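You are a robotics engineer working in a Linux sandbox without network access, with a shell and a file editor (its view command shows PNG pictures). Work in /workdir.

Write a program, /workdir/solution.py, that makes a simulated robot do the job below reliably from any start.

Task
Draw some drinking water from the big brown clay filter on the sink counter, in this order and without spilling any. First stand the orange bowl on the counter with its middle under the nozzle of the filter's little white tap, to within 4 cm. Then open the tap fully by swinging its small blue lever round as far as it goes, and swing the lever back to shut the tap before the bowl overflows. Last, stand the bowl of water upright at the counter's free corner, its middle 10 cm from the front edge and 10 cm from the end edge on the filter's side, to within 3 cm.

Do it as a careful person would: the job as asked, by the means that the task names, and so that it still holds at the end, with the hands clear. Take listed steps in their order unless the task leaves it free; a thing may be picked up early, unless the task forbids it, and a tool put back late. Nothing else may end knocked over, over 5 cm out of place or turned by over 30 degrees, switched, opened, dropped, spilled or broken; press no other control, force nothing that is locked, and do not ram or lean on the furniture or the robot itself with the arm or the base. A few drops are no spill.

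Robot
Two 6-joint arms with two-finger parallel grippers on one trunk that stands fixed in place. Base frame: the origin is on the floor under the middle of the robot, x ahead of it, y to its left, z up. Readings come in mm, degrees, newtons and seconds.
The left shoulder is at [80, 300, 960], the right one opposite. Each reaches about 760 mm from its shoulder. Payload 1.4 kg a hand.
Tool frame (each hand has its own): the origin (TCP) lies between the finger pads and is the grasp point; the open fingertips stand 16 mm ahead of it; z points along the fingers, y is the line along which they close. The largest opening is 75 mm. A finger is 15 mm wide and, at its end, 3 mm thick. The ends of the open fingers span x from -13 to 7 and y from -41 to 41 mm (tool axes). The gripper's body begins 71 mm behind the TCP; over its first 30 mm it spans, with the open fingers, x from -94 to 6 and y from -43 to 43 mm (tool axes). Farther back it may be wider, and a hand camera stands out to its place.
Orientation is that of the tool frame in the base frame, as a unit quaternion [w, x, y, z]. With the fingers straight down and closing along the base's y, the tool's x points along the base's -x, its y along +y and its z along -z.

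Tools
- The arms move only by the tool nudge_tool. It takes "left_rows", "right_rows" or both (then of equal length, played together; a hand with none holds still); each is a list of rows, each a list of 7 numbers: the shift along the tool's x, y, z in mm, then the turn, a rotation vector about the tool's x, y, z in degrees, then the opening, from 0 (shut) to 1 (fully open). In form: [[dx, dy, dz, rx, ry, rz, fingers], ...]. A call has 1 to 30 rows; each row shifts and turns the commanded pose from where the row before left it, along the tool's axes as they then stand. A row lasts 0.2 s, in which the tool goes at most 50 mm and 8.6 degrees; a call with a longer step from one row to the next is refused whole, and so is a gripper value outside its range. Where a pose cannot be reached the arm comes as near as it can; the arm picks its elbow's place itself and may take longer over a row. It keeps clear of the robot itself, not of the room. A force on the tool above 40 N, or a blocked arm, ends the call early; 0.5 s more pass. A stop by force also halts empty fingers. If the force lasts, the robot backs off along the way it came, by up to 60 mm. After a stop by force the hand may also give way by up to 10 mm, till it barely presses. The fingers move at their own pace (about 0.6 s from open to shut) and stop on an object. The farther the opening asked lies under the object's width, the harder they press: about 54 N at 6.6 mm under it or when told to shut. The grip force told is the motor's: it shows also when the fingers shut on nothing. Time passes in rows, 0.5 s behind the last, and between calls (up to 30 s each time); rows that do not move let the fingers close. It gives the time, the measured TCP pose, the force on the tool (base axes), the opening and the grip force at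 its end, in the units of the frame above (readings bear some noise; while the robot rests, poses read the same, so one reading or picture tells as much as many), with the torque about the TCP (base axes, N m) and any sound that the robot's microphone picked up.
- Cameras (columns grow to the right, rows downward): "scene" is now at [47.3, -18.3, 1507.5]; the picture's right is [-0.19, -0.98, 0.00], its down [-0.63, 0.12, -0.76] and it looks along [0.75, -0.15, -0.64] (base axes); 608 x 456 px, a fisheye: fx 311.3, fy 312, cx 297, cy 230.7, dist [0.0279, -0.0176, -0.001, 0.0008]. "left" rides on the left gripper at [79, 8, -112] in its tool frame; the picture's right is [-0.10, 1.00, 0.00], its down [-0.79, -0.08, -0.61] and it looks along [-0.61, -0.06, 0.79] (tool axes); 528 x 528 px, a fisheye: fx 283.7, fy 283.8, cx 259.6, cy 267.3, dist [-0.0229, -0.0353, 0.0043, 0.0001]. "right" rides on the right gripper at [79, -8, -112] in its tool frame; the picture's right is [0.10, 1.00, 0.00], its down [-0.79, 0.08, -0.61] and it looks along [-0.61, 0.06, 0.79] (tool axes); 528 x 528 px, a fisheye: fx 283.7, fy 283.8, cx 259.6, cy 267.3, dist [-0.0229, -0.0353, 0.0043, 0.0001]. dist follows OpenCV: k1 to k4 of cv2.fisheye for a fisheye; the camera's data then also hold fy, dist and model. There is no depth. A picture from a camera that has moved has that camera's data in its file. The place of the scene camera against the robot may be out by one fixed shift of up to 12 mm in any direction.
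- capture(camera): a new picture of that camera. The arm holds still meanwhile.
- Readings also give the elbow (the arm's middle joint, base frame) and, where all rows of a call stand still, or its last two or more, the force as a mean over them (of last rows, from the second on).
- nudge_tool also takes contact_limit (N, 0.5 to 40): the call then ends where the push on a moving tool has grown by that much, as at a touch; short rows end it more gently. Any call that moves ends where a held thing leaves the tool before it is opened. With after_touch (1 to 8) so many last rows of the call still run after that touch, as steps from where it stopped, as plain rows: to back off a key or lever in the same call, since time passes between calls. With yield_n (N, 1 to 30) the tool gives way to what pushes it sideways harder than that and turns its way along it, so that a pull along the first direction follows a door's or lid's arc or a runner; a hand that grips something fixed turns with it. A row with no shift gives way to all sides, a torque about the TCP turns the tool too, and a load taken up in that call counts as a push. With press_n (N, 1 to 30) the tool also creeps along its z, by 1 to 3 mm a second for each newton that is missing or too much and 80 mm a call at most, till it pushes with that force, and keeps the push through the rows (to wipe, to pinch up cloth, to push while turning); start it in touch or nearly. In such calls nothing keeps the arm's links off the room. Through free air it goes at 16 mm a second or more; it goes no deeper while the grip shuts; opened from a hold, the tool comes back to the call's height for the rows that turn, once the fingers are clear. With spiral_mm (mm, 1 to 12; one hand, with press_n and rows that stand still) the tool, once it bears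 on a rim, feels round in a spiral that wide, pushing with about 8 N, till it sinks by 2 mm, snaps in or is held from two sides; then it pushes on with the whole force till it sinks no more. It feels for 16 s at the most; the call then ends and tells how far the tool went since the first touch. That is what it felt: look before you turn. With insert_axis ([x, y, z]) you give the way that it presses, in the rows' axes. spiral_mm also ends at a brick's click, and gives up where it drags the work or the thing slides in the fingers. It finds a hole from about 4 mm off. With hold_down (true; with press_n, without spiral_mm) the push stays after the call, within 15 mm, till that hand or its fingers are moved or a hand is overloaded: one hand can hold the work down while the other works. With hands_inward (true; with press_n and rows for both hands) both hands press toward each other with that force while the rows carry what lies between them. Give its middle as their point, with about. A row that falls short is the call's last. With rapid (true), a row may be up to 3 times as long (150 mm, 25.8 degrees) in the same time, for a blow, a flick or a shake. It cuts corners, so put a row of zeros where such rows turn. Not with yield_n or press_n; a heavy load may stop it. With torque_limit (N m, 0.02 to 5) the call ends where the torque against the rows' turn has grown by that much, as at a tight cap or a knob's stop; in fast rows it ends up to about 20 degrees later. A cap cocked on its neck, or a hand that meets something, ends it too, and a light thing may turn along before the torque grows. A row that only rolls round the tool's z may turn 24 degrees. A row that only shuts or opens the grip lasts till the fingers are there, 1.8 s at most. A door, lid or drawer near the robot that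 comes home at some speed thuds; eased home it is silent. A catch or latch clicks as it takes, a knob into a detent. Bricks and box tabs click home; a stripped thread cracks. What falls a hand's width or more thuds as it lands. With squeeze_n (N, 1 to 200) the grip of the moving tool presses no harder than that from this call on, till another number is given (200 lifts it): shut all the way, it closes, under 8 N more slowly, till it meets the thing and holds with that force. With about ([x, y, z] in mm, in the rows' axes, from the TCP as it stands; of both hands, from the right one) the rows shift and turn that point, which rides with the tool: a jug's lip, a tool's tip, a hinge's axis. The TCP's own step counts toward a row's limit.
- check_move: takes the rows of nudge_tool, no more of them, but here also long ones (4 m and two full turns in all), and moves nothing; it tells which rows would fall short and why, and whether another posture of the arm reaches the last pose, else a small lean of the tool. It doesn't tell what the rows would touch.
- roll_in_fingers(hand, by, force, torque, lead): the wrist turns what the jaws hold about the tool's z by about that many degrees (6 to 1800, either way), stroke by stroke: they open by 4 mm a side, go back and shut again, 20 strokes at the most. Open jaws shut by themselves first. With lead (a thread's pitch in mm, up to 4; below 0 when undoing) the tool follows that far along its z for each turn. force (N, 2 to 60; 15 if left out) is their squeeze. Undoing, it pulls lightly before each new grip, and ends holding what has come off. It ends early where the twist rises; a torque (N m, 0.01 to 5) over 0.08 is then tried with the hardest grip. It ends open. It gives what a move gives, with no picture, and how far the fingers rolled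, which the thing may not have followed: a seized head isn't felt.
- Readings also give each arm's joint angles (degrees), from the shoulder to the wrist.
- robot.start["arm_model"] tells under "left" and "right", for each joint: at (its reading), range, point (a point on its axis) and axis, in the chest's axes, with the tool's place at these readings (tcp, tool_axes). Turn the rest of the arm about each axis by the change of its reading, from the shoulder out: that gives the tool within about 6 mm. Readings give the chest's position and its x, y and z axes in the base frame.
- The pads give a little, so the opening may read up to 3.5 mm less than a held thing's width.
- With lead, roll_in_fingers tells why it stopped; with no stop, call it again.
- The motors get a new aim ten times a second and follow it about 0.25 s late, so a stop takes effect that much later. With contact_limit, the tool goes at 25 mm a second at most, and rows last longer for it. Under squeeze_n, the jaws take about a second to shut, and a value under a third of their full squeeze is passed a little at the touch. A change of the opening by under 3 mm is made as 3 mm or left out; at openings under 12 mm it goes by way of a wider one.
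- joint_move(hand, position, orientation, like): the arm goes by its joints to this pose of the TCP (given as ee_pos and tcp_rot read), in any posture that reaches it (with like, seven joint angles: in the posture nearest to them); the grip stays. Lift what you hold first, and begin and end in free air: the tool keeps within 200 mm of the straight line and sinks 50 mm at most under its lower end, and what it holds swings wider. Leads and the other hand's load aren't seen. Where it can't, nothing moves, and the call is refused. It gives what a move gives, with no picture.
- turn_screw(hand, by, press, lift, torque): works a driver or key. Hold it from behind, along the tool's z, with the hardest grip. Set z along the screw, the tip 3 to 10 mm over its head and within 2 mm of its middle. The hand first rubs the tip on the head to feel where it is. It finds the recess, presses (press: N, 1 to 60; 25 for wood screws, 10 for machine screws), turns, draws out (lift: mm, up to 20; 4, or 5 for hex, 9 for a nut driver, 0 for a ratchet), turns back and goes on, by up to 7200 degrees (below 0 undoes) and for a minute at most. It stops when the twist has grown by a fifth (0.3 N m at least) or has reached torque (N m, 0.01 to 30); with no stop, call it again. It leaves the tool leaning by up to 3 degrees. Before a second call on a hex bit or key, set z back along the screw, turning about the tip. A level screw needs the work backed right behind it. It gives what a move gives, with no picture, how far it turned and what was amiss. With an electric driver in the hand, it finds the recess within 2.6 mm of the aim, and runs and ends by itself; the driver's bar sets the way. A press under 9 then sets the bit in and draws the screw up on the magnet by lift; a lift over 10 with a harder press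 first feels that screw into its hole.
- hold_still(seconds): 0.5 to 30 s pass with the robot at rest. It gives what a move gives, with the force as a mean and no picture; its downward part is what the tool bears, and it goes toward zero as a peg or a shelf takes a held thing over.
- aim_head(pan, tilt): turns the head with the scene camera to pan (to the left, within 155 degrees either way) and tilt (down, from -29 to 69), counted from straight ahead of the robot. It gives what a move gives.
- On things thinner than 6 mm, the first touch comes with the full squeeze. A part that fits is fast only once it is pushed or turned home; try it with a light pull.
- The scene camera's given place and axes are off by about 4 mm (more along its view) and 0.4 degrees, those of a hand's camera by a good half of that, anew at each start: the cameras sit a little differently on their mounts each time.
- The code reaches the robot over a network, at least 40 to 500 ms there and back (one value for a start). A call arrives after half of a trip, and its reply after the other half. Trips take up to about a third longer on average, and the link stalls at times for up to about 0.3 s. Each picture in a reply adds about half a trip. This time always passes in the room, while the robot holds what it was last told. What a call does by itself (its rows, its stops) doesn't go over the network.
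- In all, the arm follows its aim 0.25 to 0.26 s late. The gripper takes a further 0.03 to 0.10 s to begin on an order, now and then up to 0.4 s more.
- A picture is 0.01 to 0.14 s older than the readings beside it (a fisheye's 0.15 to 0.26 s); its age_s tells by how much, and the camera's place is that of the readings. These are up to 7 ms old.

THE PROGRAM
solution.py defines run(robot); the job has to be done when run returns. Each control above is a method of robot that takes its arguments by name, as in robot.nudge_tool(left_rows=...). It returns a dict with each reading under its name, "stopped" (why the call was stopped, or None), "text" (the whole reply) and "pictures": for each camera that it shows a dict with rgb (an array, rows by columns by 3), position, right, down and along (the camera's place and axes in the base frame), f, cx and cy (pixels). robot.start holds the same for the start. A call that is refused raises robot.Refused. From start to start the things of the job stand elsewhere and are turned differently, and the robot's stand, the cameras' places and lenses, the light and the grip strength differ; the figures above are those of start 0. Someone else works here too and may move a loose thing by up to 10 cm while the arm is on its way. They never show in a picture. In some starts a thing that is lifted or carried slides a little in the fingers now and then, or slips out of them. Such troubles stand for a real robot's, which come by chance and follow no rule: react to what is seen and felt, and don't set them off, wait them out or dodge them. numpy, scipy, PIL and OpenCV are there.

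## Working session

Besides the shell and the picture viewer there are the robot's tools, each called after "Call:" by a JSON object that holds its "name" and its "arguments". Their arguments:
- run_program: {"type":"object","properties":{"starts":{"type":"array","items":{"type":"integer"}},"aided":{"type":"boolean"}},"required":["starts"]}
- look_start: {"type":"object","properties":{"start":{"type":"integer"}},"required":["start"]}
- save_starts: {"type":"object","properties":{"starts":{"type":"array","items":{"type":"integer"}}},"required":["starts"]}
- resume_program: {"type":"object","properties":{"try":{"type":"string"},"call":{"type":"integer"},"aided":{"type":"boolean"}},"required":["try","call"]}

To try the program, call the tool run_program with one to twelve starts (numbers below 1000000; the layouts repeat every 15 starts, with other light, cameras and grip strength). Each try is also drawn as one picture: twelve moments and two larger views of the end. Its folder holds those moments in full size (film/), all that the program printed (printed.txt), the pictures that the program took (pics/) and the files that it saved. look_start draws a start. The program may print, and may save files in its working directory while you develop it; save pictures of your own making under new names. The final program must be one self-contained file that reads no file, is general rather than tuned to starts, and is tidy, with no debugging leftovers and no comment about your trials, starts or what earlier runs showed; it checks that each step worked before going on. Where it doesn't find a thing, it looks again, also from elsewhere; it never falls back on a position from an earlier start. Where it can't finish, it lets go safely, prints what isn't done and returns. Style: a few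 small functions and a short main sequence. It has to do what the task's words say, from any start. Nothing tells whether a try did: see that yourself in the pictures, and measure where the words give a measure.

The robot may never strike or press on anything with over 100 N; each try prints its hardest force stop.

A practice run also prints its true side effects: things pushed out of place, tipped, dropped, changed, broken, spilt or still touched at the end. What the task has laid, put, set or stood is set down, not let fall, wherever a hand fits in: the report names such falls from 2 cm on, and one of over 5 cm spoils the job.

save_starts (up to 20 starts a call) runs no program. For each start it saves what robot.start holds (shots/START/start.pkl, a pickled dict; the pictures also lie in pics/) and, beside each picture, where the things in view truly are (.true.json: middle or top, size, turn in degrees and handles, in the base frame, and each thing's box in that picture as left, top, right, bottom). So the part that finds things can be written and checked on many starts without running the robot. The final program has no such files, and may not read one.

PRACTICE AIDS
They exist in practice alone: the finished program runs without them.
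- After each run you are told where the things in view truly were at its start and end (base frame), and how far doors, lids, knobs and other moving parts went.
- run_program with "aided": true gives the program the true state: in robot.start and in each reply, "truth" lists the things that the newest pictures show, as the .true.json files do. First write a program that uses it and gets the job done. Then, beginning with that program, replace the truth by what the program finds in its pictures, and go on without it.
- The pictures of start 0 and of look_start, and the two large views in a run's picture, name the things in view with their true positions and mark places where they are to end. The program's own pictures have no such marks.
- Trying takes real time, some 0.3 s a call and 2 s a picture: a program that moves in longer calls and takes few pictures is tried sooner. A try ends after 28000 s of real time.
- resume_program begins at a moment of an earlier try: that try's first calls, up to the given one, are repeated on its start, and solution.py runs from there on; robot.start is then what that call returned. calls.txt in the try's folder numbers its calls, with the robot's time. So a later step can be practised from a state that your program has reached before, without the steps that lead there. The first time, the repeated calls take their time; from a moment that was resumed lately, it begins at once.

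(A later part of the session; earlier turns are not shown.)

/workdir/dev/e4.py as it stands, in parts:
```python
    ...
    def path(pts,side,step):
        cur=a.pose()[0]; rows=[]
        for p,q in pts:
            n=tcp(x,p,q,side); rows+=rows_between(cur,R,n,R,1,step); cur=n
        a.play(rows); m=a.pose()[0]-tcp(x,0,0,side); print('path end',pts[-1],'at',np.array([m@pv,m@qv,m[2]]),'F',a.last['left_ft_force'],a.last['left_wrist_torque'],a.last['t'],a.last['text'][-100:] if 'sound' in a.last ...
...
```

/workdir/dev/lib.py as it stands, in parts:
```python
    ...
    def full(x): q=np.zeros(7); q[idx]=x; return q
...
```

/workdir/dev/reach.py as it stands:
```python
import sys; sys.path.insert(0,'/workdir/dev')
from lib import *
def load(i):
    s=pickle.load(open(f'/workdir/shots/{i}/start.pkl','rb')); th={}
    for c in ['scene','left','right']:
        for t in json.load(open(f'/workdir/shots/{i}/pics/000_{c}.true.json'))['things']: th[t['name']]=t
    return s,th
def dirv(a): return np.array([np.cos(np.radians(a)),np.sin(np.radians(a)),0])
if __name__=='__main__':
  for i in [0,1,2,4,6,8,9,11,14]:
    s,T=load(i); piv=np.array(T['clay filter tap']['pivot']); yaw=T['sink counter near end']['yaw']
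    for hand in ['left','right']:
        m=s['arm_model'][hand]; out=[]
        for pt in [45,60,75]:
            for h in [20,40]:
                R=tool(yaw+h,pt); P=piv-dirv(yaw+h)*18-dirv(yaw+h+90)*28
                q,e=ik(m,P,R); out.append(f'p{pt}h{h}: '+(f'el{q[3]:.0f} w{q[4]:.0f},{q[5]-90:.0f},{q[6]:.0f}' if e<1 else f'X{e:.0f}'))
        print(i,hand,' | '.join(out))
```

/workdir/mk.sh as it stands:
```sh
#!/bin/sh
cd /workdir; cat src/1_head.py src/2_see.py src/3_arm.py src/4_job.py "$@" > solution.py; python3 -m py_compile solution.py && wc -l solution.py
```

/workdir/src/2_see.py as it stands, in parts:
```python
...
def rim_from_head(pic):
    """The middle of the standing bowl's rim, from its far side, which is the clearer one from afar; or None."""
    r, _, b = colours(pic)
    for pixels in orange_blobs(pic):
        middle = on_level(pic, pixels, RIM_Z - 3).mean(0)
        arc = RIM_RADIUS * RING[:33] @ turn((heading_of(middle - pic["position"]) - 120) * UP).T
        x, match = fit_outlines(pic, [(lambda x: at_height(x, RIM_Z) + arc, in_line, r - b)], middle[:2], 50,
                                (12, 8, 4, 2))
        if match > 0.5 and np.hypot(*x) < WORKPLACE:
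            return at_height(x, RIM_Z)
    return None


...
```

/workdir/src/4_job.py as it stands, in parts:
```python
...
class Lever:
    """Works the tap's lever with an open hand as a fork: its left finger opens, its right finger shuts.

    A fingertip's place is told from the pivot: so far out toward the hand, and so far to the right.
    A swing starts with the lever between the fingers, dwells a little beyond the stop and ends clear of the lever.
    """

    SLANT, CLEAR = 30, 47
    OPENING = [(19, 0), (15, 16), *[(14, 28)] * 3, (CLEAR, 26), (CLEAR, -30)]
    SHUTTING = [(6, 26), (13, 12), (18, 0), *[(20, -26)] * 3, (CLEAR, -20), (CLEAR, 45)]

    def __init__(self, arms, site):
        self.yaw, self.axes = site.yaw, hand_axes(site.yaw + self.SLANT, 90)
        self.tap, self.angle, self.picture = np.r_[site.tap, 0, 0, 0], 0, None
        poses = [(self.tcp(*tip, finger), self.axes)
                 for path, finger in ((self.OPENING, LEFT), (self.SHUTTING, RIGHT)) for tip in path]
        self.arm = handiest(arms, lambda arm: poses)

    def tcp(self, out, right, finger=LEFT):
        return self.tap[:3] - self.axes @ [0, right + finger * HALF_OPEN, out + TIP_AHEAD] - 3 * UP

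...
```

Call:
{"name": "run_program", "arguments": {"starts": [5,6,11], "aided": true}}

```text
start 5: the program ran to its end; ended at 77 s after 58 calls; force stops 0; side effects: none; picture: runs/013_start5/film.png
truly, at the start (base frame, mm): bowl middle [506.0, 168.0, 898.0], turned -129.0 degrees; sink counter near end top [502.0, 78.0, 870.0], turned -45.0 degrees; clay filter tap middle [544.0, 0.0, 1026.0], turned to 0.0 degrees (shut 0.0, open 80.0); clay water filter middle [661.0, -116.0, 995.0], turned -135.0 degrees; clay filter top chamber middle [679.0, -134.0, 1220.0], turned -135.0 degrees
truly, at the end (base frame, mm): bowl middle [543.0, 1.0, 898.0], turned -127.0 degrees; sink counter near end top [502.0, 78.0, 870.0], turned -45.0 degrees; clay filter tap middle [544.0, 0.0, 1026.0], turned to -0.0 degrees (shut 0.0, open 80.0); clay water filter middle [661.0, -116.0, 995.0], turned -135.0 degrees; clay filter top chamber middle [679.0, -134.0, 1220.0], turned -135.0 degrees
truly, parts that move: clay filter tap turns from 0 (shut) to 80 (open) degrees: 0 at the start, 0 to 80 on the way, -0 at the end; sink window lever turns from 0 (shut) to 60 (open) degrees: -0 at the start, -0 to -0 on the way, -0 at the end
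(19, -15) at out 18.3 right -20.8 dz 0.4 F(tool) [ 0.1  3.3 -4.9] true 2.3 snap 10
(19, 0) at out 18.1 right -8.8 dz -0.4 F(tool) [ 0.5  3.9 -6.7] true 22.4 snap 11
(15, 16) at out 12.2 right -1.9 dz -1.9 F(tool) [-0.9  6.9 -7.7] true 35.9 snap 12
(14, 28) at out 10.8 right -1.3 dz -1.0 F(tool) [-0.3  7.4 -7.1] true 35.9 snap 13
(14, 40) at out 10.5 right -0.4 dz -0.8 F(tool) [-2.1  9.  -8.1] true 36.0 snap 14
(14, 52) at out 9.9 right 0.4 dz -0.4 F(tool) [-1.7  8.3 -7.1] true 36.0 snap 15
(30, 52) at out 24.9 right 13.2 dz -3.4 F(tool) [ 3.4 -0.3  4.2] true 80.0 snap 16
(47, 40) at out 48.9 right 30.9 dz 2.1 F(tool) [ 1.2 -0.5  0.4] true 80.0 snap 17
(47, -30) at out 48.4 right -36.4 dz 1.6 F(tool) [ 1.  -2.1  3.5] true 80.0 snap 18

start 6: the program ran to its end; ended at 86 s after 58 calls; force stops 0; side effects: none; picture: runs/013_start6/film.png
truly, at the start (base frame, mm): bowl middle [624.0, 204.0, 898.0], turned 165.0 degrees; sink counter near end top [643.0, 148.0, 870.0], turned -45.0 degrees; clay filter tap middle [686.0, 71.0, 1026.0], turned to 0.0 degrees (shut 0.0, open 80.0)
truly, at the end (base frame, mm): bowl middle [677.0, 80.0, 898.0], turned 164.0 degrees; sink counter near end top [643.0, 148.0, 870.0], turned -45.0 degrees; clay filter tap middle [686.0, 71.0, 1026.0], turned to -0.0 degrees (shut 0.0, open 80.0)
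truly, parts that move: clay filter tap turns from 0 (shut) to 80 (open) degrees: 0 at the start, 0 to 80 on the way, -0 at the end
(19, -15) at out 17.9 right -19.7 dz 1.5 F(tool) [-1.2  1.1 -1.6] true 1.0 snap 10
(19, 0) at out 18.3 right -14.5 dz 0.8 F(tool) [-1.   3.3 -5.4] true 9.1 snap 11
(15, 16) at out 14.9 right -1.5 dz -2.4 F(tool) [-0.1  4.5 -6.7] true 32.4 snap 12
(14, 28) at out 12.8 right -0.4 dz -1.0 F(tool) [-1.2  4.2 -4.2] true 32.5 snap 13
(14, 40) at out 13.1 right 3.1 dz -2.4 F(tool) [-0.1  5.9 -6.9] true 52.6 snap 14
(14, 52) at out 13.8 right 8.5 dz -3.8 F(tool) [-0.9  6.2 -7.3] true 80.0 snap 15
(30, 52) at out 29.7 right 21.6 dz -3.2 F(tool) [ 1.8  0.5 10.7] true 80.0 snap 16
(47, 40) at out 47.8 right 31.1 dz 2.0 F(tool) [ 0.2 -1.8  6.1] true 80.0 snap 17
(47, -30) at out 48.5 right -33.7 dz -0.1 F(tool) [ 0.5 -0.3  2.4] true 80.0 snap 18

start 11: the program ran to its end; ended at 81 s after 61 calls; force stops 0; side effects: none; picture: runs/013_start11/film.png
truly, at the start (base frame, mm): bowl middle [564.0, 171.0, 898.0], turned 14.0 degrees; sink counter near end top [600.0, 110.0, 870.0], turned 0.0 degrees; clay filter tap middle [685.0, 85.0, 1026.0], turned to 0.0 degrees (shut 0.0, open 80.0); used coffee cup middle [752.0, 388.0, 760.0], turned 70.0 degrees
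truly, at the end (base frame, mm): bowl middle [675.0, 86.0, 898.0], turned 14.0 degrees; sink counter near end top [600.0, 110.0, 870.0], turned 0.0 degrees; clay filter tap middle [685.0, 85.0, 1026.0], turned to -0.0 degrees (shut 0.0, open 80.0)
truly, parts that move: clay filter tap turns from 0 (shut) to 80 (open) degrees: 0 at the start, 0 to 80 on the way, -0 at the end; sink window lever turns from 0 (shut) to 60 (open) degrees: -0 at the start, -0 to -0 on the way, -0 at the end
(19, -15) at out 18.8 right -20.8 dz -1.6 F(tool) [-1.4  1.3 -0.9] true 1.0 snap 11
(19, 0) at out 18.8 right -17.0 dz -1.9 F(tool) [ -0.1   1.8 -11.4] true 5.7 snap 12
(15, 16) at out 17.1 right -12.5 dz -2.3 F(tool) [ -0.7   4.  -14.8] true 11.9 snap 13
(14, 28) at out 15.7 right 5.4 dz -3.8 F(tool) [-2.6  1.9 -1.1] true 63.1 snap 14
(14, 40) at out 15.5 right 12.1 dz -3.8 F(tool) [ -0.4   3.5 -10.1] true 80.0 snap 15
(14, 52) at out 15.7 right 14.3 dz -3.9 F(tool) [ 0.8  5.1 -8.9] true 80.0 snap 16
(30, 52) at out 33.8 right 47.8 dz -2.0 F(tool) [ 0.8 -1.7 12.7] true 80.0 snap 17
(47, 40) at out 50.3 right 38.3 dz -0.2 F(tool) [0.4 0.2 8.8] true 80.0 snap 18
(47, -30) at out 50.6 right -29.4 dz -0.3 F(tool) [ 1.1 -0.7 -0.2] true 80.0 snap 19
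```

```bash
cd /workdir && python3 - <<'EOF'
s=open('src/4_job.py').read()
i=s.index("    A fingertip's place"); j=s.index("    def __init__(self, arms, site)")
s=s[:i]+'''    A fingertip's place is told from the pivot: so far out toward the hand, and so far to the right.
    The arm gives way sideways, so a swing aims well beyond the stop. Leaning on the lever like that,
    the finger then slides slowly out to its end, where it has the most leverage, and comes clear.
    """

    SLANT, CLEAR = 30, 47
    OPENING = [(23, 0), (22, 18), (17, 38), (17, 55), (19, 55), (22, 55), (26, 55), (31, 55), (CLEAR, 45), (CLEAR, -30)]
    SHUTTING = [(6, 12), (14, -4), (21, -24), (22, -42), (25, -42), (29, -42), (34, -42), (CLEAR, -30), (CLEAR, 45)]

'''+s[j:]
open('src/4_job.py','w').write(s)
EOF
./mk.sh dev/hooks.py; grep -h TAP runs/012_start9/log.txt runs/012_start12/log.txt runs/012_start0/log.txt | cut -c1-170; grep -v "TAP\|SITE" runs/012_start12/log.txt | cut -c1-128
```

```text
680 solution.py
  43.4 TAP [ 626.2 -151.9 1021.1   -2.3   -0.7   -0.3   -0. ] [(-0.0, 0.74)] true 0.0 snap 8
  44.8 TAP [ 630.2 -153.3 1020.8   -2.3   -1.4   -1.2   -0. ] [(-0.0, 0.74)] true 0.0 snap 9
  46.1 TAP [ 631.8 -152.8 1020.7   -2.7    1.1   -1.8   -0. ] [(-0.0, 0.68)] true 0.0 snap 10
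  51.8 TAP [ 629.7 -150.  1019.5   -2.6    1.1   -1.8   83.7] [(10.6, 0.28), (54.4, 0.38), (83.7, 0.58)] true 80.0 snap 11
  65.1 TAP [ 629.8 -153.6 1021.2   -2.6    1.1   -1.8    1. ] [(1.0, 0.66), (47.2, 0.38), (66.5, 0.39)] true -0.0 snap 12
  54.4 TAP [ 632.4 -151.5 1007.1    0.6    0.5    0.8    0. ] [(0.0, 0.63)] true 0.0 snap 8
  56.6 TAP [ 641.4 -154.6 1008.2    1.2   -0.3    0.5   -0. ] [(-0.0, 0.69)] true 0.0 snap 9
  58.9 TAP [ 642.7 -151.8 1010.3    1.2    1.9   -0.8   -0. ] [(-0.0, 0.66)] true 0.0 snap 10
  65.9 TAP [ 642.  -151.  1008.6    1.2    2.    -0.8   82.9] [(-0.8, 0.28), (54.5, 0.36), (82.9, 0.57)] true 80.0 snap 11
  79.8 TAP [ 641.6 -153.3 1008.5    1.2    2.    -0.8    0.1] [(0.1, 0.65), (36.7, 0.41), (69.6, 0.4)] true -0.0 snap 12
  52.0 TAP [ 637.5  -78.7 1011.3    2.7   -0.5    1.9    0. ] [(0.0, 0.6)] true 0.0 snap 8
  54.1 TAP [ 647.5  -85.1 1012.8    3.4   -1.3    1.7   -0. ] [(-0.0, 0.68)] true 0.0 snap 9
  56.0 TAP [ 648.8  -84.5 1014.5    3.4    0.8    0.4   -0. ] [(-0.0, 0.62)] true 0.0 snap 10
  62.5 TAP [ 646.9  -81.9 1013.5    3.4    0.9    0.4   83.7] [(-44.0, 0.23), (60.6, 0.31), (83.7, 0.57)] true 80.0 snap 11
  76.1 TAP [ 648.5  -85.1 1013.7    3.4    0.8    0.4    0.7] [(0.7, 0.66), (29.9, 0.27), (80.0, 0.25)] true -0.0 snap 12
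   1.8  stroke l [398.4 301.  986. ] err [-0.8  0.4 -1.8] rot 0.5 F [-2.4 -0.6 -3.3] open 75.1 elbow 73  
   5.1  stroke l [ 330  345 1060] err [ 0.  -0.7  1.3] rot 0.6 F [ 2.2 -0.7  3.9] open 75.1 elbow 121  
   7.1  stroke r [ 394.2 -302.5  986. ] err [-1.   0.  -1.8] rot 0.6 F [-6.7  0.5 -3.7] open 75.1 elbow 73  
  10.4  stroke r [ 330 -345 1060] err [-0.5  0.5  1.7] rot 0.7 F [ 2.  -0.8  4.2] open 75.1 elbow 121  
  10.4 RIM head [([637.2, -9.4], 1.0)]  true ([614.0, -2.0, 898.0], 0) snap 2
  18.0  stroke r [ 545.6    0.5 1006. ] err [-1.7 -1.5 -1.7] rot 0.2 F [-7.3 -6.4 -2. ] open 41.0 elbow 82  
  18.0 RIM hand [([618.3, -8.2, 907.6, -0.9, 2.9], 1.0)]  true ([614.0, -2.0, 898.0], 0) snap 3
  20.2  stroke r [572.   32.8 952.6] err [ 0.   1.7 -0.6] rot 0.5 F [-6.8 -6.9 -0.4] open 41.0 elbow 75  
  20.2 RIM hand [([619.8, -5.6, 911.2, -0.7, 2.7], 1.0)]  true ([614.0, -2.0, 898.0], 0) snap 4
  22.5  stroke r [585.8  43.9 929.2] err [-0.1  0.3  0.5] rot 0.3 F [-6.7 -4.8  0.1] open 41.0 elbow 71  
  24.3  stroke r [585.8  43.9 901.2] err [1.1 0.2 1.3] rot 0.3 F [0.8 0.2 2.1] open 41.0 elbow 74  
  24.3 grip 0 7.3 59.1
  24.3 == take_bowl [619.8  -5.6 911.2]
  24.3 RIM head [([1502.8, 1015.0], 0.78), ([640.3, -8.4], 0.45)] NONE true ([613.0, -1.0, 900.0], 3) snap 5
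  27.6  stroke r [587.   43.8 919.4] err [ -2.4  -1.5 -10. ] rot 1.4 F [-0.4 -0.9 -3.8] open 7.3 elbow 72  
  29.0  stroke r [587.   43.8 919.4] err [2.6 0.9 8.1] rot 1.1 F [ 6.1  4.9 -2. ] open 7.3 elbow 72  
  30.1  stroke r [587.   43.8 919.4] err [-1.3  0.8  0.5] rot 0.3 F [4.1 3.2 1.2] open 7.3 elbow 72  
  32.0  stroke r [585.2  -0.1 919.4] err [-1.4 -0.3 -3.5] rot 0.6 F [ 5.9  4.3 -0.7] open 7.3 elbow 83  
  34.1  stroke r [583.4 -44.  919.4] err [-0.3  0.3 -0.1] rot 0.2 F [ 8.7  5.2 -1.6] open 7.3 elbow 92  
  36.0  stroke r [581.6 -88.  919.4] err [ 0.3  1.  -0.9] rot 0.3 F [ 3.1  3.2 -2.3] open 7.3 elbow 99  
  37.6  stroke r [581.6 -88.  906.4] err [ 0.4 -0.9  0.7] rot 0.3 F [0.4 1.3 0.9] open 7.3 elbow 100  
  37.6 == carry_bowl None
  38.9  stroke r [582.  -88.9 898.1] err [0.5 0.6 1.4] rot 0.3 F [0.  1.  1.7] open 7.3 elbow 101  
  40.3  stroke r [582.  -88.9 890.5] err [3.8 2.2 8.3] rot 1.6 F [1.4 1.  2.2] open 7.3 elbow 102  
  40.3 grip 0.55 41.3 0.0
  43.6  stroke r [586.  -87.  940.6] err [-1.2 -0.5 -5.5] rot 0.8 F [ 0.3 -1.  -2.8] open 41.3 elbow 97  
  45.3  stroke r [ 517.4 -113.4  983.2] err [ 1.6 -0.9  2.2] rot 0.8 F [7.6 2.5 0.1] open 41.3 elbow 112  
  45.3 == leave_bowl None
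  45.3 RIM head [([1512.2, 1006.6], 0.67)] NONE true ([613.0, -133.0, 898.0], 0) snap 6
  49.5  stroke r [ 330 -345 1060] err [-0.7 -0.6  2.5] rot 0.6 F [-0.4  1.8 -3.1] open 41.3 elbow 120  
  49.5 RIM head [([637.2, -144.2], 0.92)]  true ([613.0, -133.0, 898.0], 0) snap 7
  49.5 == place_bowl None
  54.4  stroke r [ 536.7 -122.  1054. ] err [-1.4  1.1 -3.2] rot 0.7 F [-3.7 -3.6 -0.7] open 75.1 elbow 116  
  54.4 RIM hand [([619.9, -132.8, 907.9, 0.6, 1.9], 0.63)] NONE true ([613.0, -133.0, 898.0], 0) snap 8
  56.6  stroke r [ 561.  -124.4 1004.1] err [ 1.  -0.3 -0.1] rot 0.1 F [-5.4 -2.9  1.5] open 75.1 elbow 116  
  56.6 RIM hand [([615.7, -132.9, 909.0, 0.8, 2.3], 0.93)]  true ([613.0, -133.0, 898.0], 0) snap 9
  58.9  stroke r [ 609.5 -138.5 1005.2] err [-0.7  0.8  1.5] rot 0.4 F [-5.6 -2.3  0.7] open 75.1 elbow 106  
  58.9 RIM hand [([621.7, -130.2, 911.0, 1.2, 2.5], 0.95)]  true ([613.0, -133.0, 898.0], 0) snap 10
  60.8  stroke r [ 610.8 -135.7 1007.3] err [ 1.1 -0.1  0.1] rot 0.5 F [-4.7 -3.4  0.6] open 75.1 elbow 105  
  65.9  stroke r [ 580.  -142.1 1007.3] err [-0.2  0.2  0.3] rot 0.6 F [-5.5 -3.3  0.8] open 75.1 elbow 114  
  65.9 == open_tap None
  74.6  stroke r [ 617.8 -155.7 1005.6] err [-0.7 -0.5 -0.6] rot 0.3 F [-5.9 -2.1  0.2] open 75.1 elbow 106  
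  79.8  stroke r [ 579.3 -141.3 1005.6] err [0.3 0.6 0.1] rot 1.0 F [ 5.7  4.8 -2.3] open 75.1 elbow 114  
  82.3  stroke r [ 519.  -123.8 1005.7] err [ 1.4 -0.8  1.7] rot 0.4 F [4.1 3.  0. ] open 75.1 elbow 125  
  82.3 == shut_tap None
  82.3 RIM head [([1498.8, 1016.6], 0.87)] NONE true ([613.0, -133.0, 898.0], 0) snap 13
  86.6  stroke r [ 330 -345 1060] err [-1.  1. -3.] rot 0.5 F [-0.2  1.5 -2.9] open 75.1 elbow 122  
  86.6 RIM head [([637.2, -144.1], 0.93)]  true ([613.0, -133.0, 898.0], 0) snap 14
  90.9  stroke r [ 545.5 -134.2 1006. ] err [-3.1 -0.1 -0.4] rot 0.4 F [-7.7 -3.4 -2.3] open 41.0 elbow 102  
  90.9 RIM hand [([615.5, -135.6, 904.1, 0.3, 3.8], 0.93)]  true ([613.0, -133.0, 898.0], 0) snap 15
  93.3  stroke r [569.3 -94.6 949.1] err [ 2.2 -0.   0.7] rot 0.4 F [-3.2 -2.3  1.5] open 41.0 elbow 99  
  93.3 RIM hand [([617.8, -134.2, 907.5, -0.0, 3.6], 0.95)]  true ([613.0, -133.0, 898.0], 0) snap 16
  95.6  stroke r [583.9 -84.7 925.5] err [-0.2 -0.9  0.3] rot 0.2 F [-4.1 -3.7  0.9] open 41.0 elbow 97  
  97.3  stroke r [583.9 -84.7 897.5] err [0.9 2.3 0.5] rot 0.2 F [3.3 1.4 1.1] open 41.0 elbow 100  
  98.4  stroke r [583.9 -84.7 897.5] err [-0.2 -0.1 -2.2] rot 0.2 F [ 7.7  3.8 -1.9] open 41.0 elbow 100  
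  98.4 grip 0 8.1 59.3
  98.4 == take_bowl [ 617.8 -134.2  907.5]
  98.4 RIM head [([1497.9, 1018.8], 0.8)] NONE true ([609.0, -131.0, 900.0], 4) snap 17
 101.8  stroke r [584.8 -85.7 913.3] err [ -8.2  -2.6 -14.9] rot 2.8 F [ 0.8  0.1 -3.9] open 7.8 elbow 100  
 103.2  stroke r [584.8 -85.7 913.3] err [-3.8  0.5 -5.5] rot 1.6 F [ 1.2  0.1 -3.8] open 7.8 elbow 99  
 104.4  stroke r [584.8 -85.7 913.3] err [ 0.9 -0.6  0.1] rot 0.7 F [ 8.5  3.4 -3.9] open 7.8 elbow 99  
 106.6  stroke r [536.9 -77.1 913.3] err [ 1.3 -0.3 -1.1] rot 0.4 F [ 3.9  1.7 -3.4] open 7.8 elbow 110  
 108.8  stroke r [489.1 -68.6 913.3] err [ 0.  -0.4 -1.3] rot 0.7 F [ 4.9  2.6 -1.7] open 7.8 elbow 120  
 110.9  stroke r [441.2 -60.  913.3] err [1.9 0.8 1.4] rot 0.8 F [ 6.8  3.9 -4.3] open 7.8 elbow 128  
 112.5  stroke r [441.2 -60.  900.3] err [-0.4 -1.3 -1.8] rot 0.6 F [-0.2 -0.4  0. ] open 7.8 elbow 129  
 112.5 == carry_bowl None
 113.8  stroke r [440.8 -61.3 889.5] err [4.8 2.7 9. ] rot 1.9 F [-0.8  0.4  3.4] open 7.8 elbow 130  
 113.8 grip 0.55 40.8 0.1
 117.2  stroke r [447.  -56.8 942.9] err [1.7 1.1 4.2] rot 0.9 F [ 0.1 -0.8 -3.3] open 40.8 elbow 125  
 119.0  stroke r [377.6 -82.9 984.5] err [ 1.  -0.1  1.8] rot 0.7 F [4.7 3.2 0.8] open 40.8 elbow 134  
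 119.0 == leave_bowl None
 119.0 RIM head [([1498.4, 1017.2], 0.85), ([488.5, -108.0], 0.62)]  true ([470.0, -99.0, 898.0], 0) snap 18
 121.0  stroke r [ 396.8  -98.  1006. ] err [-0.8  0.9 -1.9] rot 0.7 F [-3.3 -1.8 -1.4] open 40.8 elbow 126  
 121.0 RIM hand [([475.8, -110.9, 907.0, -1.0, 3.0], 0.98)]  true ([470.0, -99.0, 898.0], 0) snap 19
 123.2  stroke r [429.5 -69.9 952. ] err [-0.8 -0.   0. ] rot 0.3 F [-1.5 -0.3  2.3] open 40.8 elbow 126  
 123.2 RIM hand [([477.4, -107.6, 909.3, -1.0, 2.8], 1.0)]  true ([470.0, -99.0, 898.0], 0) snap 20
 125.4  stroke r [443.4 -58.2 927.3] err [-0.5 -0.1 -0.3] rot 0.2 F [-3.5 -1.9  1.5] open 40.8 elbow 126  
 127.2  stroke r [443.4 -58.2 899.3] err [ 0.2 -0.   0.2] rot 0.3 F [-2.  -1.7  2.2] open 40.8 elbow 129  
 127.2 grip 0 7.3 59.1
 127.2 == take_bowl [ 477.4 -107.6  909.3]
 127.2 RIM head [([1506.8, 1011.4], 0.72)] NONE true ([468.0, -99.0, 899.0], 2) snap 21
 130.8  stroke r [444.3 -58.8 916.7] err [ -7.2  -3.  -13.9] rot 3.4 F [ 4.3  2.5 -5.9] open 7.3 elbow 127  
 132.1  stroke r [444.3 -58.8 916.7] err [-0.4  0.1 -0.4] rot 0.3 F [ 1.5  0.9 -3.4] open 7.3 elbow 127  
 133.4  stroke r [449.4 -69.3 916.7] err [-2.  -0.7 -1.5] rot 0.4 F [ 3.   3.8 -2.2] open 7.3 elbow 128  
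 135.2  stroke r [449.4 -69.3 903.7] err [ 0.7  0.4 -0.1] rot 0.2 F [-0.3  0.5  0. ] open 7.3 elbow 129  
 135.2 == carry_bowl None
 136.5  stroke r [450.1 -68.9 894.6] err [2.4 1.5 5.2] rot 0.9 F [-0.7  1.6  2. ] open 7.3 elbow 130  
 136.5 grip 0.55 41.3 0.1
 140.1  stroke r [455.2 -65.8 944.9] err [3.6 1.5 9.1] rot 1.8 F [ 0.1 -0.4 -3.6] open 41.3 elbow 125  
 141.2  stroke r [455.2 -65.8 944.9] err [0.4 0.  0.7] rot 0.4 F [ 0.5 -0.4  3.8] open 41.3 elbow 125  
 143.1  stroke r [386.5 -93.2 986.8] err [ 0.7 -0.2  2. ] rot 0.2 F [4.8 2.8 1.3] open 41.3 elbow 133  
 143.1 == leave_bowl None
 143.1 RIM head [([1530.6, 991.5], 0.83), ([490.5, -111.2], 0.47)] NONE true ([478.0, -108.0, 898.0], 0) snap 22
 147.1  stroke r [ 330 -345 1060] err [-0.1 -0.8 -4.6] rot 0.4 F [-1.   2.  -4.5] open 41.3 elbow 122  
 147.1 RIM head [([496.7, -117.2], 0.98)]  true ([478.0, -108.0, 898.0], 0) snap 23
 147.1 == place_bowl None
 147.1 END ([478.0, -108.0, 898.0], 0)
```

```bash
cd /workdir && sed -i 's/(r > g) \& (g > 0.2 \* r), 300/(g < 0.8 * r) \& (g > 0.2 * r), 300/; s/if match > 0.5 and np.hypot(\*x)/if match > 0.55 and np.hypot(*x)/' src/2_see.py && grep -n "0.8 \* r\|0.55" src/2_see.py && ./mk.sh dev/hooks.py && cat > dev/score.py <<'EOF'
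import sys,glob,re,os,pickle,numpy as np
sys.path.insert(0,'/workdir/dev')
from reach import load,dirv
np.set_printoptions(precision=0,suppress=True)
for d in sorted(sum([glob.glob(g) for g in sys.argv[1:]],[]),key=lambda d:(d[:9],int(d.split('start')[1]))):
    n=int(d.split('start')[1]); s,T=load(n%15); piv=np.array(T['clay filter tap']['pivot']); yaw=T['sink counter near end']['yaw']
    goal=piv-129*dirv(yaw)-75*dirv(yaw+90); L=open(d+'/log.txt').read().split('\n')
    tr=lambda l: np.array(eval(l.split('true')[-1].split('snap')[0])[0]) if 'true None' not in l else np.full(3,np.nan)
    k=[i for i,l in enumerate(L) if '== open_tap' in l]
    under=[l for l in L[:k[0]] if 'RIM' in l][-1] if k else None
    end=[l for l in L if ' END ' in l]; e=eval(end[0].split('END')[1]) if end else None
    uv=lambda v:np.array([v@dirv(yaw),v@dirv(yaw+90)])
    taps=[(re.findall(r'(-?[\d.]+) *\] \[',l) or ['None'])[0]+'/'+l.split('true')[1].split()[0] for l in L if 'TAP' in l][3:]
    arms=''.join(L[i-2].split('stroke ')[1][0] if 'stroke' in L[i-2] else '?' for i,l in enumerate(L) if '== take_bowl' in l)
    print(d[5:],'L%d'%(n%15),'under',under and uv(tr(under)-piv),'end',e and uv(e[0]-goal),'takes',arms,'fails',sum('== take_bowl None' in l for l in L),'gofail',sum('GO FAILED' in l for l in L),'stop',sum('STOPPED' in l for l in L),'reach',sum('reach' in l for l in L),'lever',taps,'minelbow',min(int(x) for x in re.findall(r'elbow (\d+)','\n'.join(L))),'held',[float(l.split()[3]) for l in L if 'grip 0 ' in l])
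EOF
python3 dev/score.py 'runs/012*'
```

```text
91:    return blobs((r - b > 60) & (r > 1.4 * b) & (g < 0.8 * r) & (g > 0.2 * r), 300)[:3]
113:        if match > 0.55 and np.hypot(*x) < WORKPLACE:
680 solution.py
012_start0 L0 under [-28.   6.] end [-5.  4.] takes rr fails 0 gofail 0 stop 0 reach 0 lever ['83.7/80.0', '0.7/-0.0'] minelbow 73 held [3.6, 4.4]
012_start5 L5 under [-15.  -1.] end [ 1. -5.] takes ll fails 0 gofail 0 stop 0 reach 0 lever ['75.7/73.2', '0.3/-0.0'] minelbow 73 held [7.0, 7.5]
012_start6 L6 under [-28.   1.] end [ 2. 11.] takes ll fails 0 gofail 0 stop 0 reach 0 lever ['54.7/55.6', '79.1/74.4', '0.3/-0.0'] minelbow 58 held [4.0, 4.5]
012_start9 L9 under [-19.   6.] end [-7.  1.] takes rr fails 0 gofail 0 stop 0 reach 0 lever ['83.7/80.0', '1./-0.0'] minelbow 53 held [7.6, 7.6]
012_start11 L11 under [-22.  -0.] end [  1. -10.] takes ll fails 0 gofail 0 stop 0 reach 0 lever ['80.6/77.7', '1.7/-0.0'] minelbow 57 held [6.5, 7.1]
012_start12 L12 under [-21.   4.] end [-5.  1.] takes rrr fails 0 gofail 0 stop 0 reach 0 lever ['82.9/80.0', '0.1/-0.0'] minelbow 71 held [7.3, 8.1, 7.3]
```

Call:
{"name": "run_program", "arguments": {"starts": [100,101,102,103,104,105,106,107,108,109,110,111], "aided": true}}

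```text
start 100: the program ran to its end; ended at 88 s after 62 calls; force stops 0; side effects: none; picture: runs/014_start100/film.png
truly, at the start (base frame, mm): bowl middle [466.0, 186.0, 898.0], turned 118.0 degrees; sink counter near end top [502.0, 148.0, 870.0], turned -45.0 degrees; clay filter tap middle [544.0, 71.0, 1026.0], turned to 0.0 degrees (shut 0.0, open 80.0); clay water filter middle [661.0, -46.0, 995.0], turned -135.0 degrees
truly, at the end (base frame, mm): bowl middle [407.0, 101.0, 898.0], turned 114.0 degrees; sink counter near end top [502.0, 148.0, 870.0], turned -45.0 degrees; clay filter tap middle [544.0, 71.0, 1026.0], turned to -0.0 degrees (shut 0.0, open 80.0)
truly, parts that move: clay filter tap turns from 0 (shut) to 80 (open) degrees: 0 at the start, 0 to 80 on the way, -0 at the end

start 101: the program ran to its end; ended at 97 s after 70 calls; force stops 0; side effects: none; picture: runs/014_start101/film.png
truly, at the start (base frame, mm): bowl middle [564.0, 171.0, 898.0], turned 14.0 degrees; sink counter near end top [600.0, 110.0, 870.0], turned 0.0 degrees; clay filter tap middle [685.0, 85.0, 1026.0], turned to 0.0 degrees (shut 0.0, open 80.0); used coffee cup middle [752.0, 388.0, 760.0], turned 70.0 degrees
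truly, at the end (base frame, mm): bowl middle [564.0, 0.0, 898.0], turned 13.0 degrees; sink counter near end top [600.0, 110.0, 870.0], turned 0.0 degrees; clay filter tap middle [685.0, 85.0, 1026.0], turned to -0.0 degrees (shut 0.0, open 80.0)
truly, parts that move: clay filter tap turns from 0 (shut) to 80 (open) degrees: 0 at the start, 0 to 80 on the way, -0 at the end; sink window lever turns from 0 (shut) to 60 (open) degrees: -0 at the start, -0 to -0 on the way, -0 at the end

start 102: the program ran to its end; ended at 91 s after 69 calls; force stops 0; side effects: none; picture: runs/014_start102/film.png
truly, at the start (base frame, mm): bowl middle [614.0, -2.0, 898.0], turned 125.0 degrees; sink counter near end top [573.0, -64.0, 870.0], turned -45.0 degrees; clay filter tap middle [615.0, -141.0, 1026.0], turned to 0.0 degrees (shut 0.0, open 80.0); clay water filter middle [732.0, -258.0, 995.0], turned -135.0 degrees
truly, at the end (base frame, mm): bowl middle [470.0, -103.0, 898.0], turned 116.0 degrees; sink counter near end top [573.0, -64.0, 870.0], turned -45.0 degrees; clay filter tap middle [615.0, -141.0, 1026.0], turned to -0.0 degrees (shut 0.0, open 80.0); clay filter top chamber middle [750.0, -276.0, 1220.0], turned -135.0 degrees; clay water filter middle [732.0, -258.0, 995.0], turned -135.0 degrees
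truly, parts that move: clay filter tap turns from 0 (shut) to 80 (open) degrees: 0 at the start, 0 to 80 on the way, -0 at the end; sink window lever turns from 0 (shut) to 60 (open) degrees: -0 at the start, -0 to -0 on the way, -0 at the end

start 103: the program ran to its end; ended at 93 s after 67 calls; force stops 0; side effects: none; picture: runs/014_start103/film.png
truly, at the start (base frame, mm): bowl middle [475.0, 117.0, 898.0], turned 57.0 degrees; sink counter near end top [502.0, 78.0, 870.0], turned -45.0 degrees; clay filter tap middle [544.0, 0.0, 1026.0], turned to 0.0 degrees (shut 0.0, open 80.0); clay water filter middle [661.0, -116.0, 995.0], turned -135.0 degrees; used coffee cup middle [824.0, 236.0, 760.0], turned 25.0 degrees
truly, at the end (base frame, mm): bowl middle [417.0, 26.0, 898.0], turned 62.0 degrees; sink counter near end top [502.0, 78.0, 870.0], turned -45.0 degrees; clay filter tap middle [544.0, 0.0, 1026.0], turned to -0.0 degrees (shut 0.0, open 80.0); clay water filter middle [661.0, -116.0, 995.0], turned -135.0 degrees; clay filter top chamber middle [679.0, -134.0, 1220.0], turned -135.0 degrees
truly, parts that move: clay filter tap turns from 0 (shut) to 80 (open) degrees: 0 at the start, 0 to 80 on the way, -0 at the end; sink window lever turns from 0 (shut) to 60 (open) degrees: -0 at the start, -0 to -0 on the way, -0 at the end

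start 104: the program ran to its end; ended at 99 s after 70 calls; force stops 0; side effects: none; picture: runs/014_start104/film.png
truly, at the start (base frame, mm): bowl middle [646.0, 267.0, 898.0], turned -78.0 degrees; sink counter near end top [608.0, 184.0, 870.0], turned -45.0 degrees; clay filter tap middle [651.0, 106.0, 1026.0], turned to 0.0 degrees (shut 0.0, open 80.0)
truly, at the end (base frame, mm): bowl middle [513.0, 139.0, 898.0], turned -68.0 degrees; sink counter near end top [608.0, 184.0, 870.0], turned -45.0 degrees; clay filter tap middle [651.0, 106.0, 1026.0], turned to -0.0 degrees (shut 0.0, open 80.0)
truly, parts that move: clay filter tap turns from 0 (shut) to 80 (open) degrees: 0 at the start, 0 to 80 on the way, -0 at the end

start 105: the program ran to its end; ended at 100 s after 74 calls; force stops 0; side effects: none; picture: runs/014_start105/film.png
truly, at the start (base frame, mm): bowl middle [574.0, 25.0, 898.0], turned -68.0 degrees; sink counter near end top [573.0, 7.0, 870.0], turned -45.0 degrees; clay filter tap middle [615.0, -71.0, 1026.0], turned to 0.0 degrees (shut 0.0, open 80.0); clay water filter middle [732.0, -187.0, 995.0], turned -135.0 degrees
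truly, at the end (base frame, mm): bowl middle [474.0, -33.0, 898.0], turned -71.0 degrees; sink counter near end top [573.0, 7.0, 870.0], turned -45.0 degrees; clay filter tap middle [615.0, -71.0, 1026.0], turned to -0.0 degrees (shut 0.0, open 80.0)
truly, parts that move: clay filter tap turns from 0 (shut) to 80 (open) degrees: 0 at the start, 0 to 80 on the way, -0 at the end; sink window lever turns from 0 (shut) to 60 (open) degrees: -0 at the start, -0 to -0 on the way, -0 at the end

start 106: the program ran to its end; ended at 99 s after 66 calls; force stops 0; side effects: none; picture: runs/014_start106/film.png
truly, at the start (base frame, mm): bowl middle [504.0, 299.0, 898.0], turned -87.0 degrees; sink counter near end top [502.0, 219.0, 870.0], turned -45.0 degrees; clay filter tap middle [544.0, 141.0, 1026.0], turned to 0.0 degrees (shut 0.0, open 80.0); clay water filter middle [661.0, 25.0, 995.0], turned -135.0 degrees
truly, at the end (base frame, mm): bowl middle [413.0, 172.0, 898.0], turned -88.0 degrees; sink counter near end top [502.0, 219.0, 870.0], turned -45.0 degrees; clay filter tap middle [544.0, 141.0, 1026.0], turned to -0.0 degrees (shut 0.0, open 80.0)
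truly, parts that move: clay filter tap turns from 0 (shut) to 80 (open) degrees: 0 at the start, 0 to 80 on the way, -0 at the end

start 107: the program ran to its end; ended at 90 s after 68 calls; force stops 0; side effects: none; picture: runs/014_start107/film.png
truly, at the start (base frame, mm): bowl middle [513.0, 159.0, 898.0], turned 173.0 degrees; sink counter near end top [502.0, 78.0, 870.0], turned -45.0 degrees; clay filter tap middle [544.0, 0.0, 1026.0], turned to 0.0 degrees (shut 0.0, open 80.0); clay water filter middle [661.0, -116.0, 995.0], turned -135.0 degrees
truly, at the end (base frame, mm): bowl middle [413.0, 27.0, 898.0], turned 170.0 degrees; sink counter near end top [502.0, 78.0, 870.0], turned -45.0 degrees; clay filter tap middle [544.0, 0.0, 1026.0], turned to -0.0 degrees (shut 0.0, open 80.0); clay water filter middle [661.0, -116.0, 995.0], turned -135.0 degrees; clay filter top chamber middle [679.0, -134.0, 1220.0], turned -135.0 degrees
truly, parts that move: clay filter tap turns from 0 (shut) to 80 (open) degrees: 0 at the start, 0 to 80 on the way, -0 at the end; sink window lever turns from 0 (shut) to 60 (open) degrees: -0 at the start, -0 to -0 on the way, -0 at the end

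start 108: the program ran to its end; ended at 108 s after 64 calls; force stops 0; side effects: none; picture: runs/014_start108/film.png
truly, at the start (base frame, mm): bowl middle [571.0, 291.0, 898.0], turned 76.0 degrees; sink counter near end top [573.0, 219.0, 870.0], turned -45.0 degrees; clay filter tap middle [615.0, 141.0, 1026.0], turned to 0.0 degrees (shut 0.0, open 80.0)
truly, at the end (base frame, mm): bowl middle [485.0, 173.0, 898.0], turned 76.0 degrees; sink counter near end top [573.0, 219.0, 870.0], turned -45.0 degrees; clay filter tap middle [615.0, 141.0, 1026.0], turned to -0.0 degrees (shut 0.0, open 80.0)
truly, parts that move: clay filter tap turns from 0 (shut) to 80 (open) degrees: 0 at the start, 0 to 80 on the way, -0 at the end

start 109: the program ran to its end; ended at 92 s after 68 calls; force stops 0; side effects: none; picture: runs/014_start109/film.png
truly, at the start (base frame, mm): bowl middle [603.0, 172.0, 898.0], turned 71.0 degrees; sink counter near end top [608.0, 113.0, 870.0], turned -45.0 degrees; clay filter tap middle [651.0, 35.0, 1026.0], turned to 0.0 degrees (shut 0.0, open 80.0); clay water filter middle [767.0, -81.0, 995.0], turned -135.0 degrees
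truly, at the end (base frame, mm): bowl middle [522.0, 69.0, 898.0], turned 72.0 degrees; sink counter near end top [608.0, 113.0, 870.0], turned -45.0 degrees; clay filter tap middle [651.0, 35.0, 1026.0], turned to -0.0 degrees (shut 0.0, open 80.0)
truly, parts that move: clay filter tap turns from 0 (shut) to 80 (open) degrees: 0 at the start, 0 to 80 on the way, -0 at the end

start 110: the program ran to its end; ended at 88 s after 65 calls; force stops 0; side effects: none; picture: runs/014_start110/film.png
truly, at the start (base frame, mm): bowl middle [506.0, 168.0, 898.0], turned -129.0 degrees; sink counter near end top [502.0, 78.0, 870.0], turned -45.0 degrees; clay filter tap middle [544.0, 0.0, 1026.0], turned to 0.0 degrees (shut 0.0, open 80.0); clay water filter middle [661.0, -116.0, 995.0], turned -135.0 degrees; clay filter top chamber middle [679.0, -134.0, 1220.0], turned -135.0 degrees
truly, at the end (base frame, mm): bowl middle [419.0, 26.0, 898.0], turned -133.0 degrees; sink counter near end top [502.0, 78.0, 870.0], turned -45.0 degrees; clay filter tap middle [544.0, 0.0, 1026.0], turned to -0.0 degrees (shut 0.0, open 80.0); clay water filter middle [661.0, -116.0, 995.0], turned -135.0 degrees; clay filter top chamber middle [679.0, -134.0, 1220.0], turned -135.0 degrees
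truly, parts that move: clay filter tap turns from 0 (shut) to 80 (open) degrees: 0 at the start, 0 to 80 on the way, -0 at the end; sink window lever turns from 0 (shut) to 60 (open) degrees: -0 at the start, -0 to -0 on the way, -0 at the end

start 111: the program ran to its end; ended at 92 s after 69 calls; force stops 0; side effects: none; picture: runs/014_start111/film.png
truly, at the start (base frame, mm): bowl middle [624.0, 204.0, 898.0], turned 165.0 degrees; sink counter near end top [643.0, 148.0, 870.0], turned -45.0 degrees; clay filter tap middle [686.0, 71.0, 1026.0], turned to 0.0 degrees (shut 0.0, open 80.0)
truly, at the end (base frame, mm): bowl middle [558.0, 103.0, 898.0], turned 157.0 degrees; sink counter near end top [643.0, 148.0, 870.0], turned -45.0 degrees; clay filter tap middle [686.0, 71.0, 1026.0], turned to -0.0 degrees (shut 0.0, open 80.0)
truly, parts that move: clay filter tap turns from 0 (shut) to 80 (open) degrees: 0 at the start, 0 to 80 on the way, -0 at the end
```

```bash
cd /workdir && python3 dev/score.py 'runs/014*'; wc -l src/*.py; ls runs | tail -30
```

```text
014_start100 L10 under [-22.  -1.] end [-3. -1.] takes ll fails 0 gofail 0 stop 0 reach 0 lever ['82.2/80.0', '-0.5/-0.0'] minelbow 73 held [7.3, 8.1]
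014_start101 L11 under [-20.  -2.] end [ -6. -10.] takes ll fails 0 gofail 0 stop 0 reach 0 lever ['83.9/80.0', '0.9/-0.0'] minelbow 56 held [7.0, 8.0]
014_start102 L12 under [-23.   6.] end [-15.  -1.] takes rr fails 0 gofail 0 stop 0 reach 0 lever ['82.8/80.0', '0.3/-0.0'] minelbow 73 held [6.5, 6.1]
014_start103 L13 under [-24.   8.] end [7. 4.] takes ll fails 0 gofail 0 stop 0 reach 0 lever ['82.4/80.0', '-0.2/-0.0'] minelbow 73 held [3.4, 4.9]
014_start104 L14 under [-23.   8.] end [-5.  1.] takes ll fails 0 gofail 0 stop 0 reach 0 lever ['83.3/80.0', '0.6/-0.0'] minelbow 71 held [5.6, 7.0]
014_start105 L0 under [-23.   4.] end [-12.   2.] takes rr fails 0 gofail 0 stop 0 reach 0 lever ['82.3/80.0', '0.7/-0.0'] minelbow 73 held [4.2, 4.2]
014_start106 L1 under [-23.  -2.] end [1. 4.] takes ll fails 0 gofail 0 stop 0 reach 0 lever ['82.8/80.0', '-0.2/-0.0'] minelbow 73 held [4.6, 4.4]
014_start107 L2 under [-21.  -0.] end [3. 1.] takes ll fails 0 gofail 0 stop 0 reach 0 lever ['82.8/80.0', '-0.2/-0.0'] minelbow 73 held [2.1, 3.4]
014_start108 L3 under [-25.  -1.] end [1. 5.] takes ll fails 0 gofail 0 stop 0 reach 0 lever ['84.3/80.0', '0.9/-0.0'] minelbow 73 held [6.8, 7.2]
014_start109 L4 under [-18.   4.] end [0. 9.] takes ll fails 0 gofail 0 stop 0 reach 0 lever ['82.7/80.0', '0.5/-0.0'] minelbow 68 held [5.9, 6.7]
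014_start110 L5 under [-16.   1.] end [8. 5.] takes ll fails 0 gofail 0 stop 0 reach 0 lever ['83.7/80.0', '0.9/-0.0'] minelbow 74 held [7.1, 8.1]
014_start111 L6 under [-21.  -5.] end [2. 7.] takes ll fails 0 gofail 0 stop 0 reach 0 lever ['84.6/80.0', '0.3/-0.0'] minelbow 62 held [6.0, 7.5]
   95 src/1_head.py
  197 src/2_see.py
  124 src/3_arm.py
  212 src/4_job.py
  628 total
010_start6
010_start7
010_start8
010_start9
011_start10
011_start11
011_start12
011_start6
011_start9
012_start0
012_start11
012_start12
012_start5
012_start6
012_start9
013_start11
013_start5
013_start6
014_start100
014_start101
014_start102
014_start103
014_start104
014_start105
014_start106
014_start107
014_start108
014_start109
014_start110
014_start111
```

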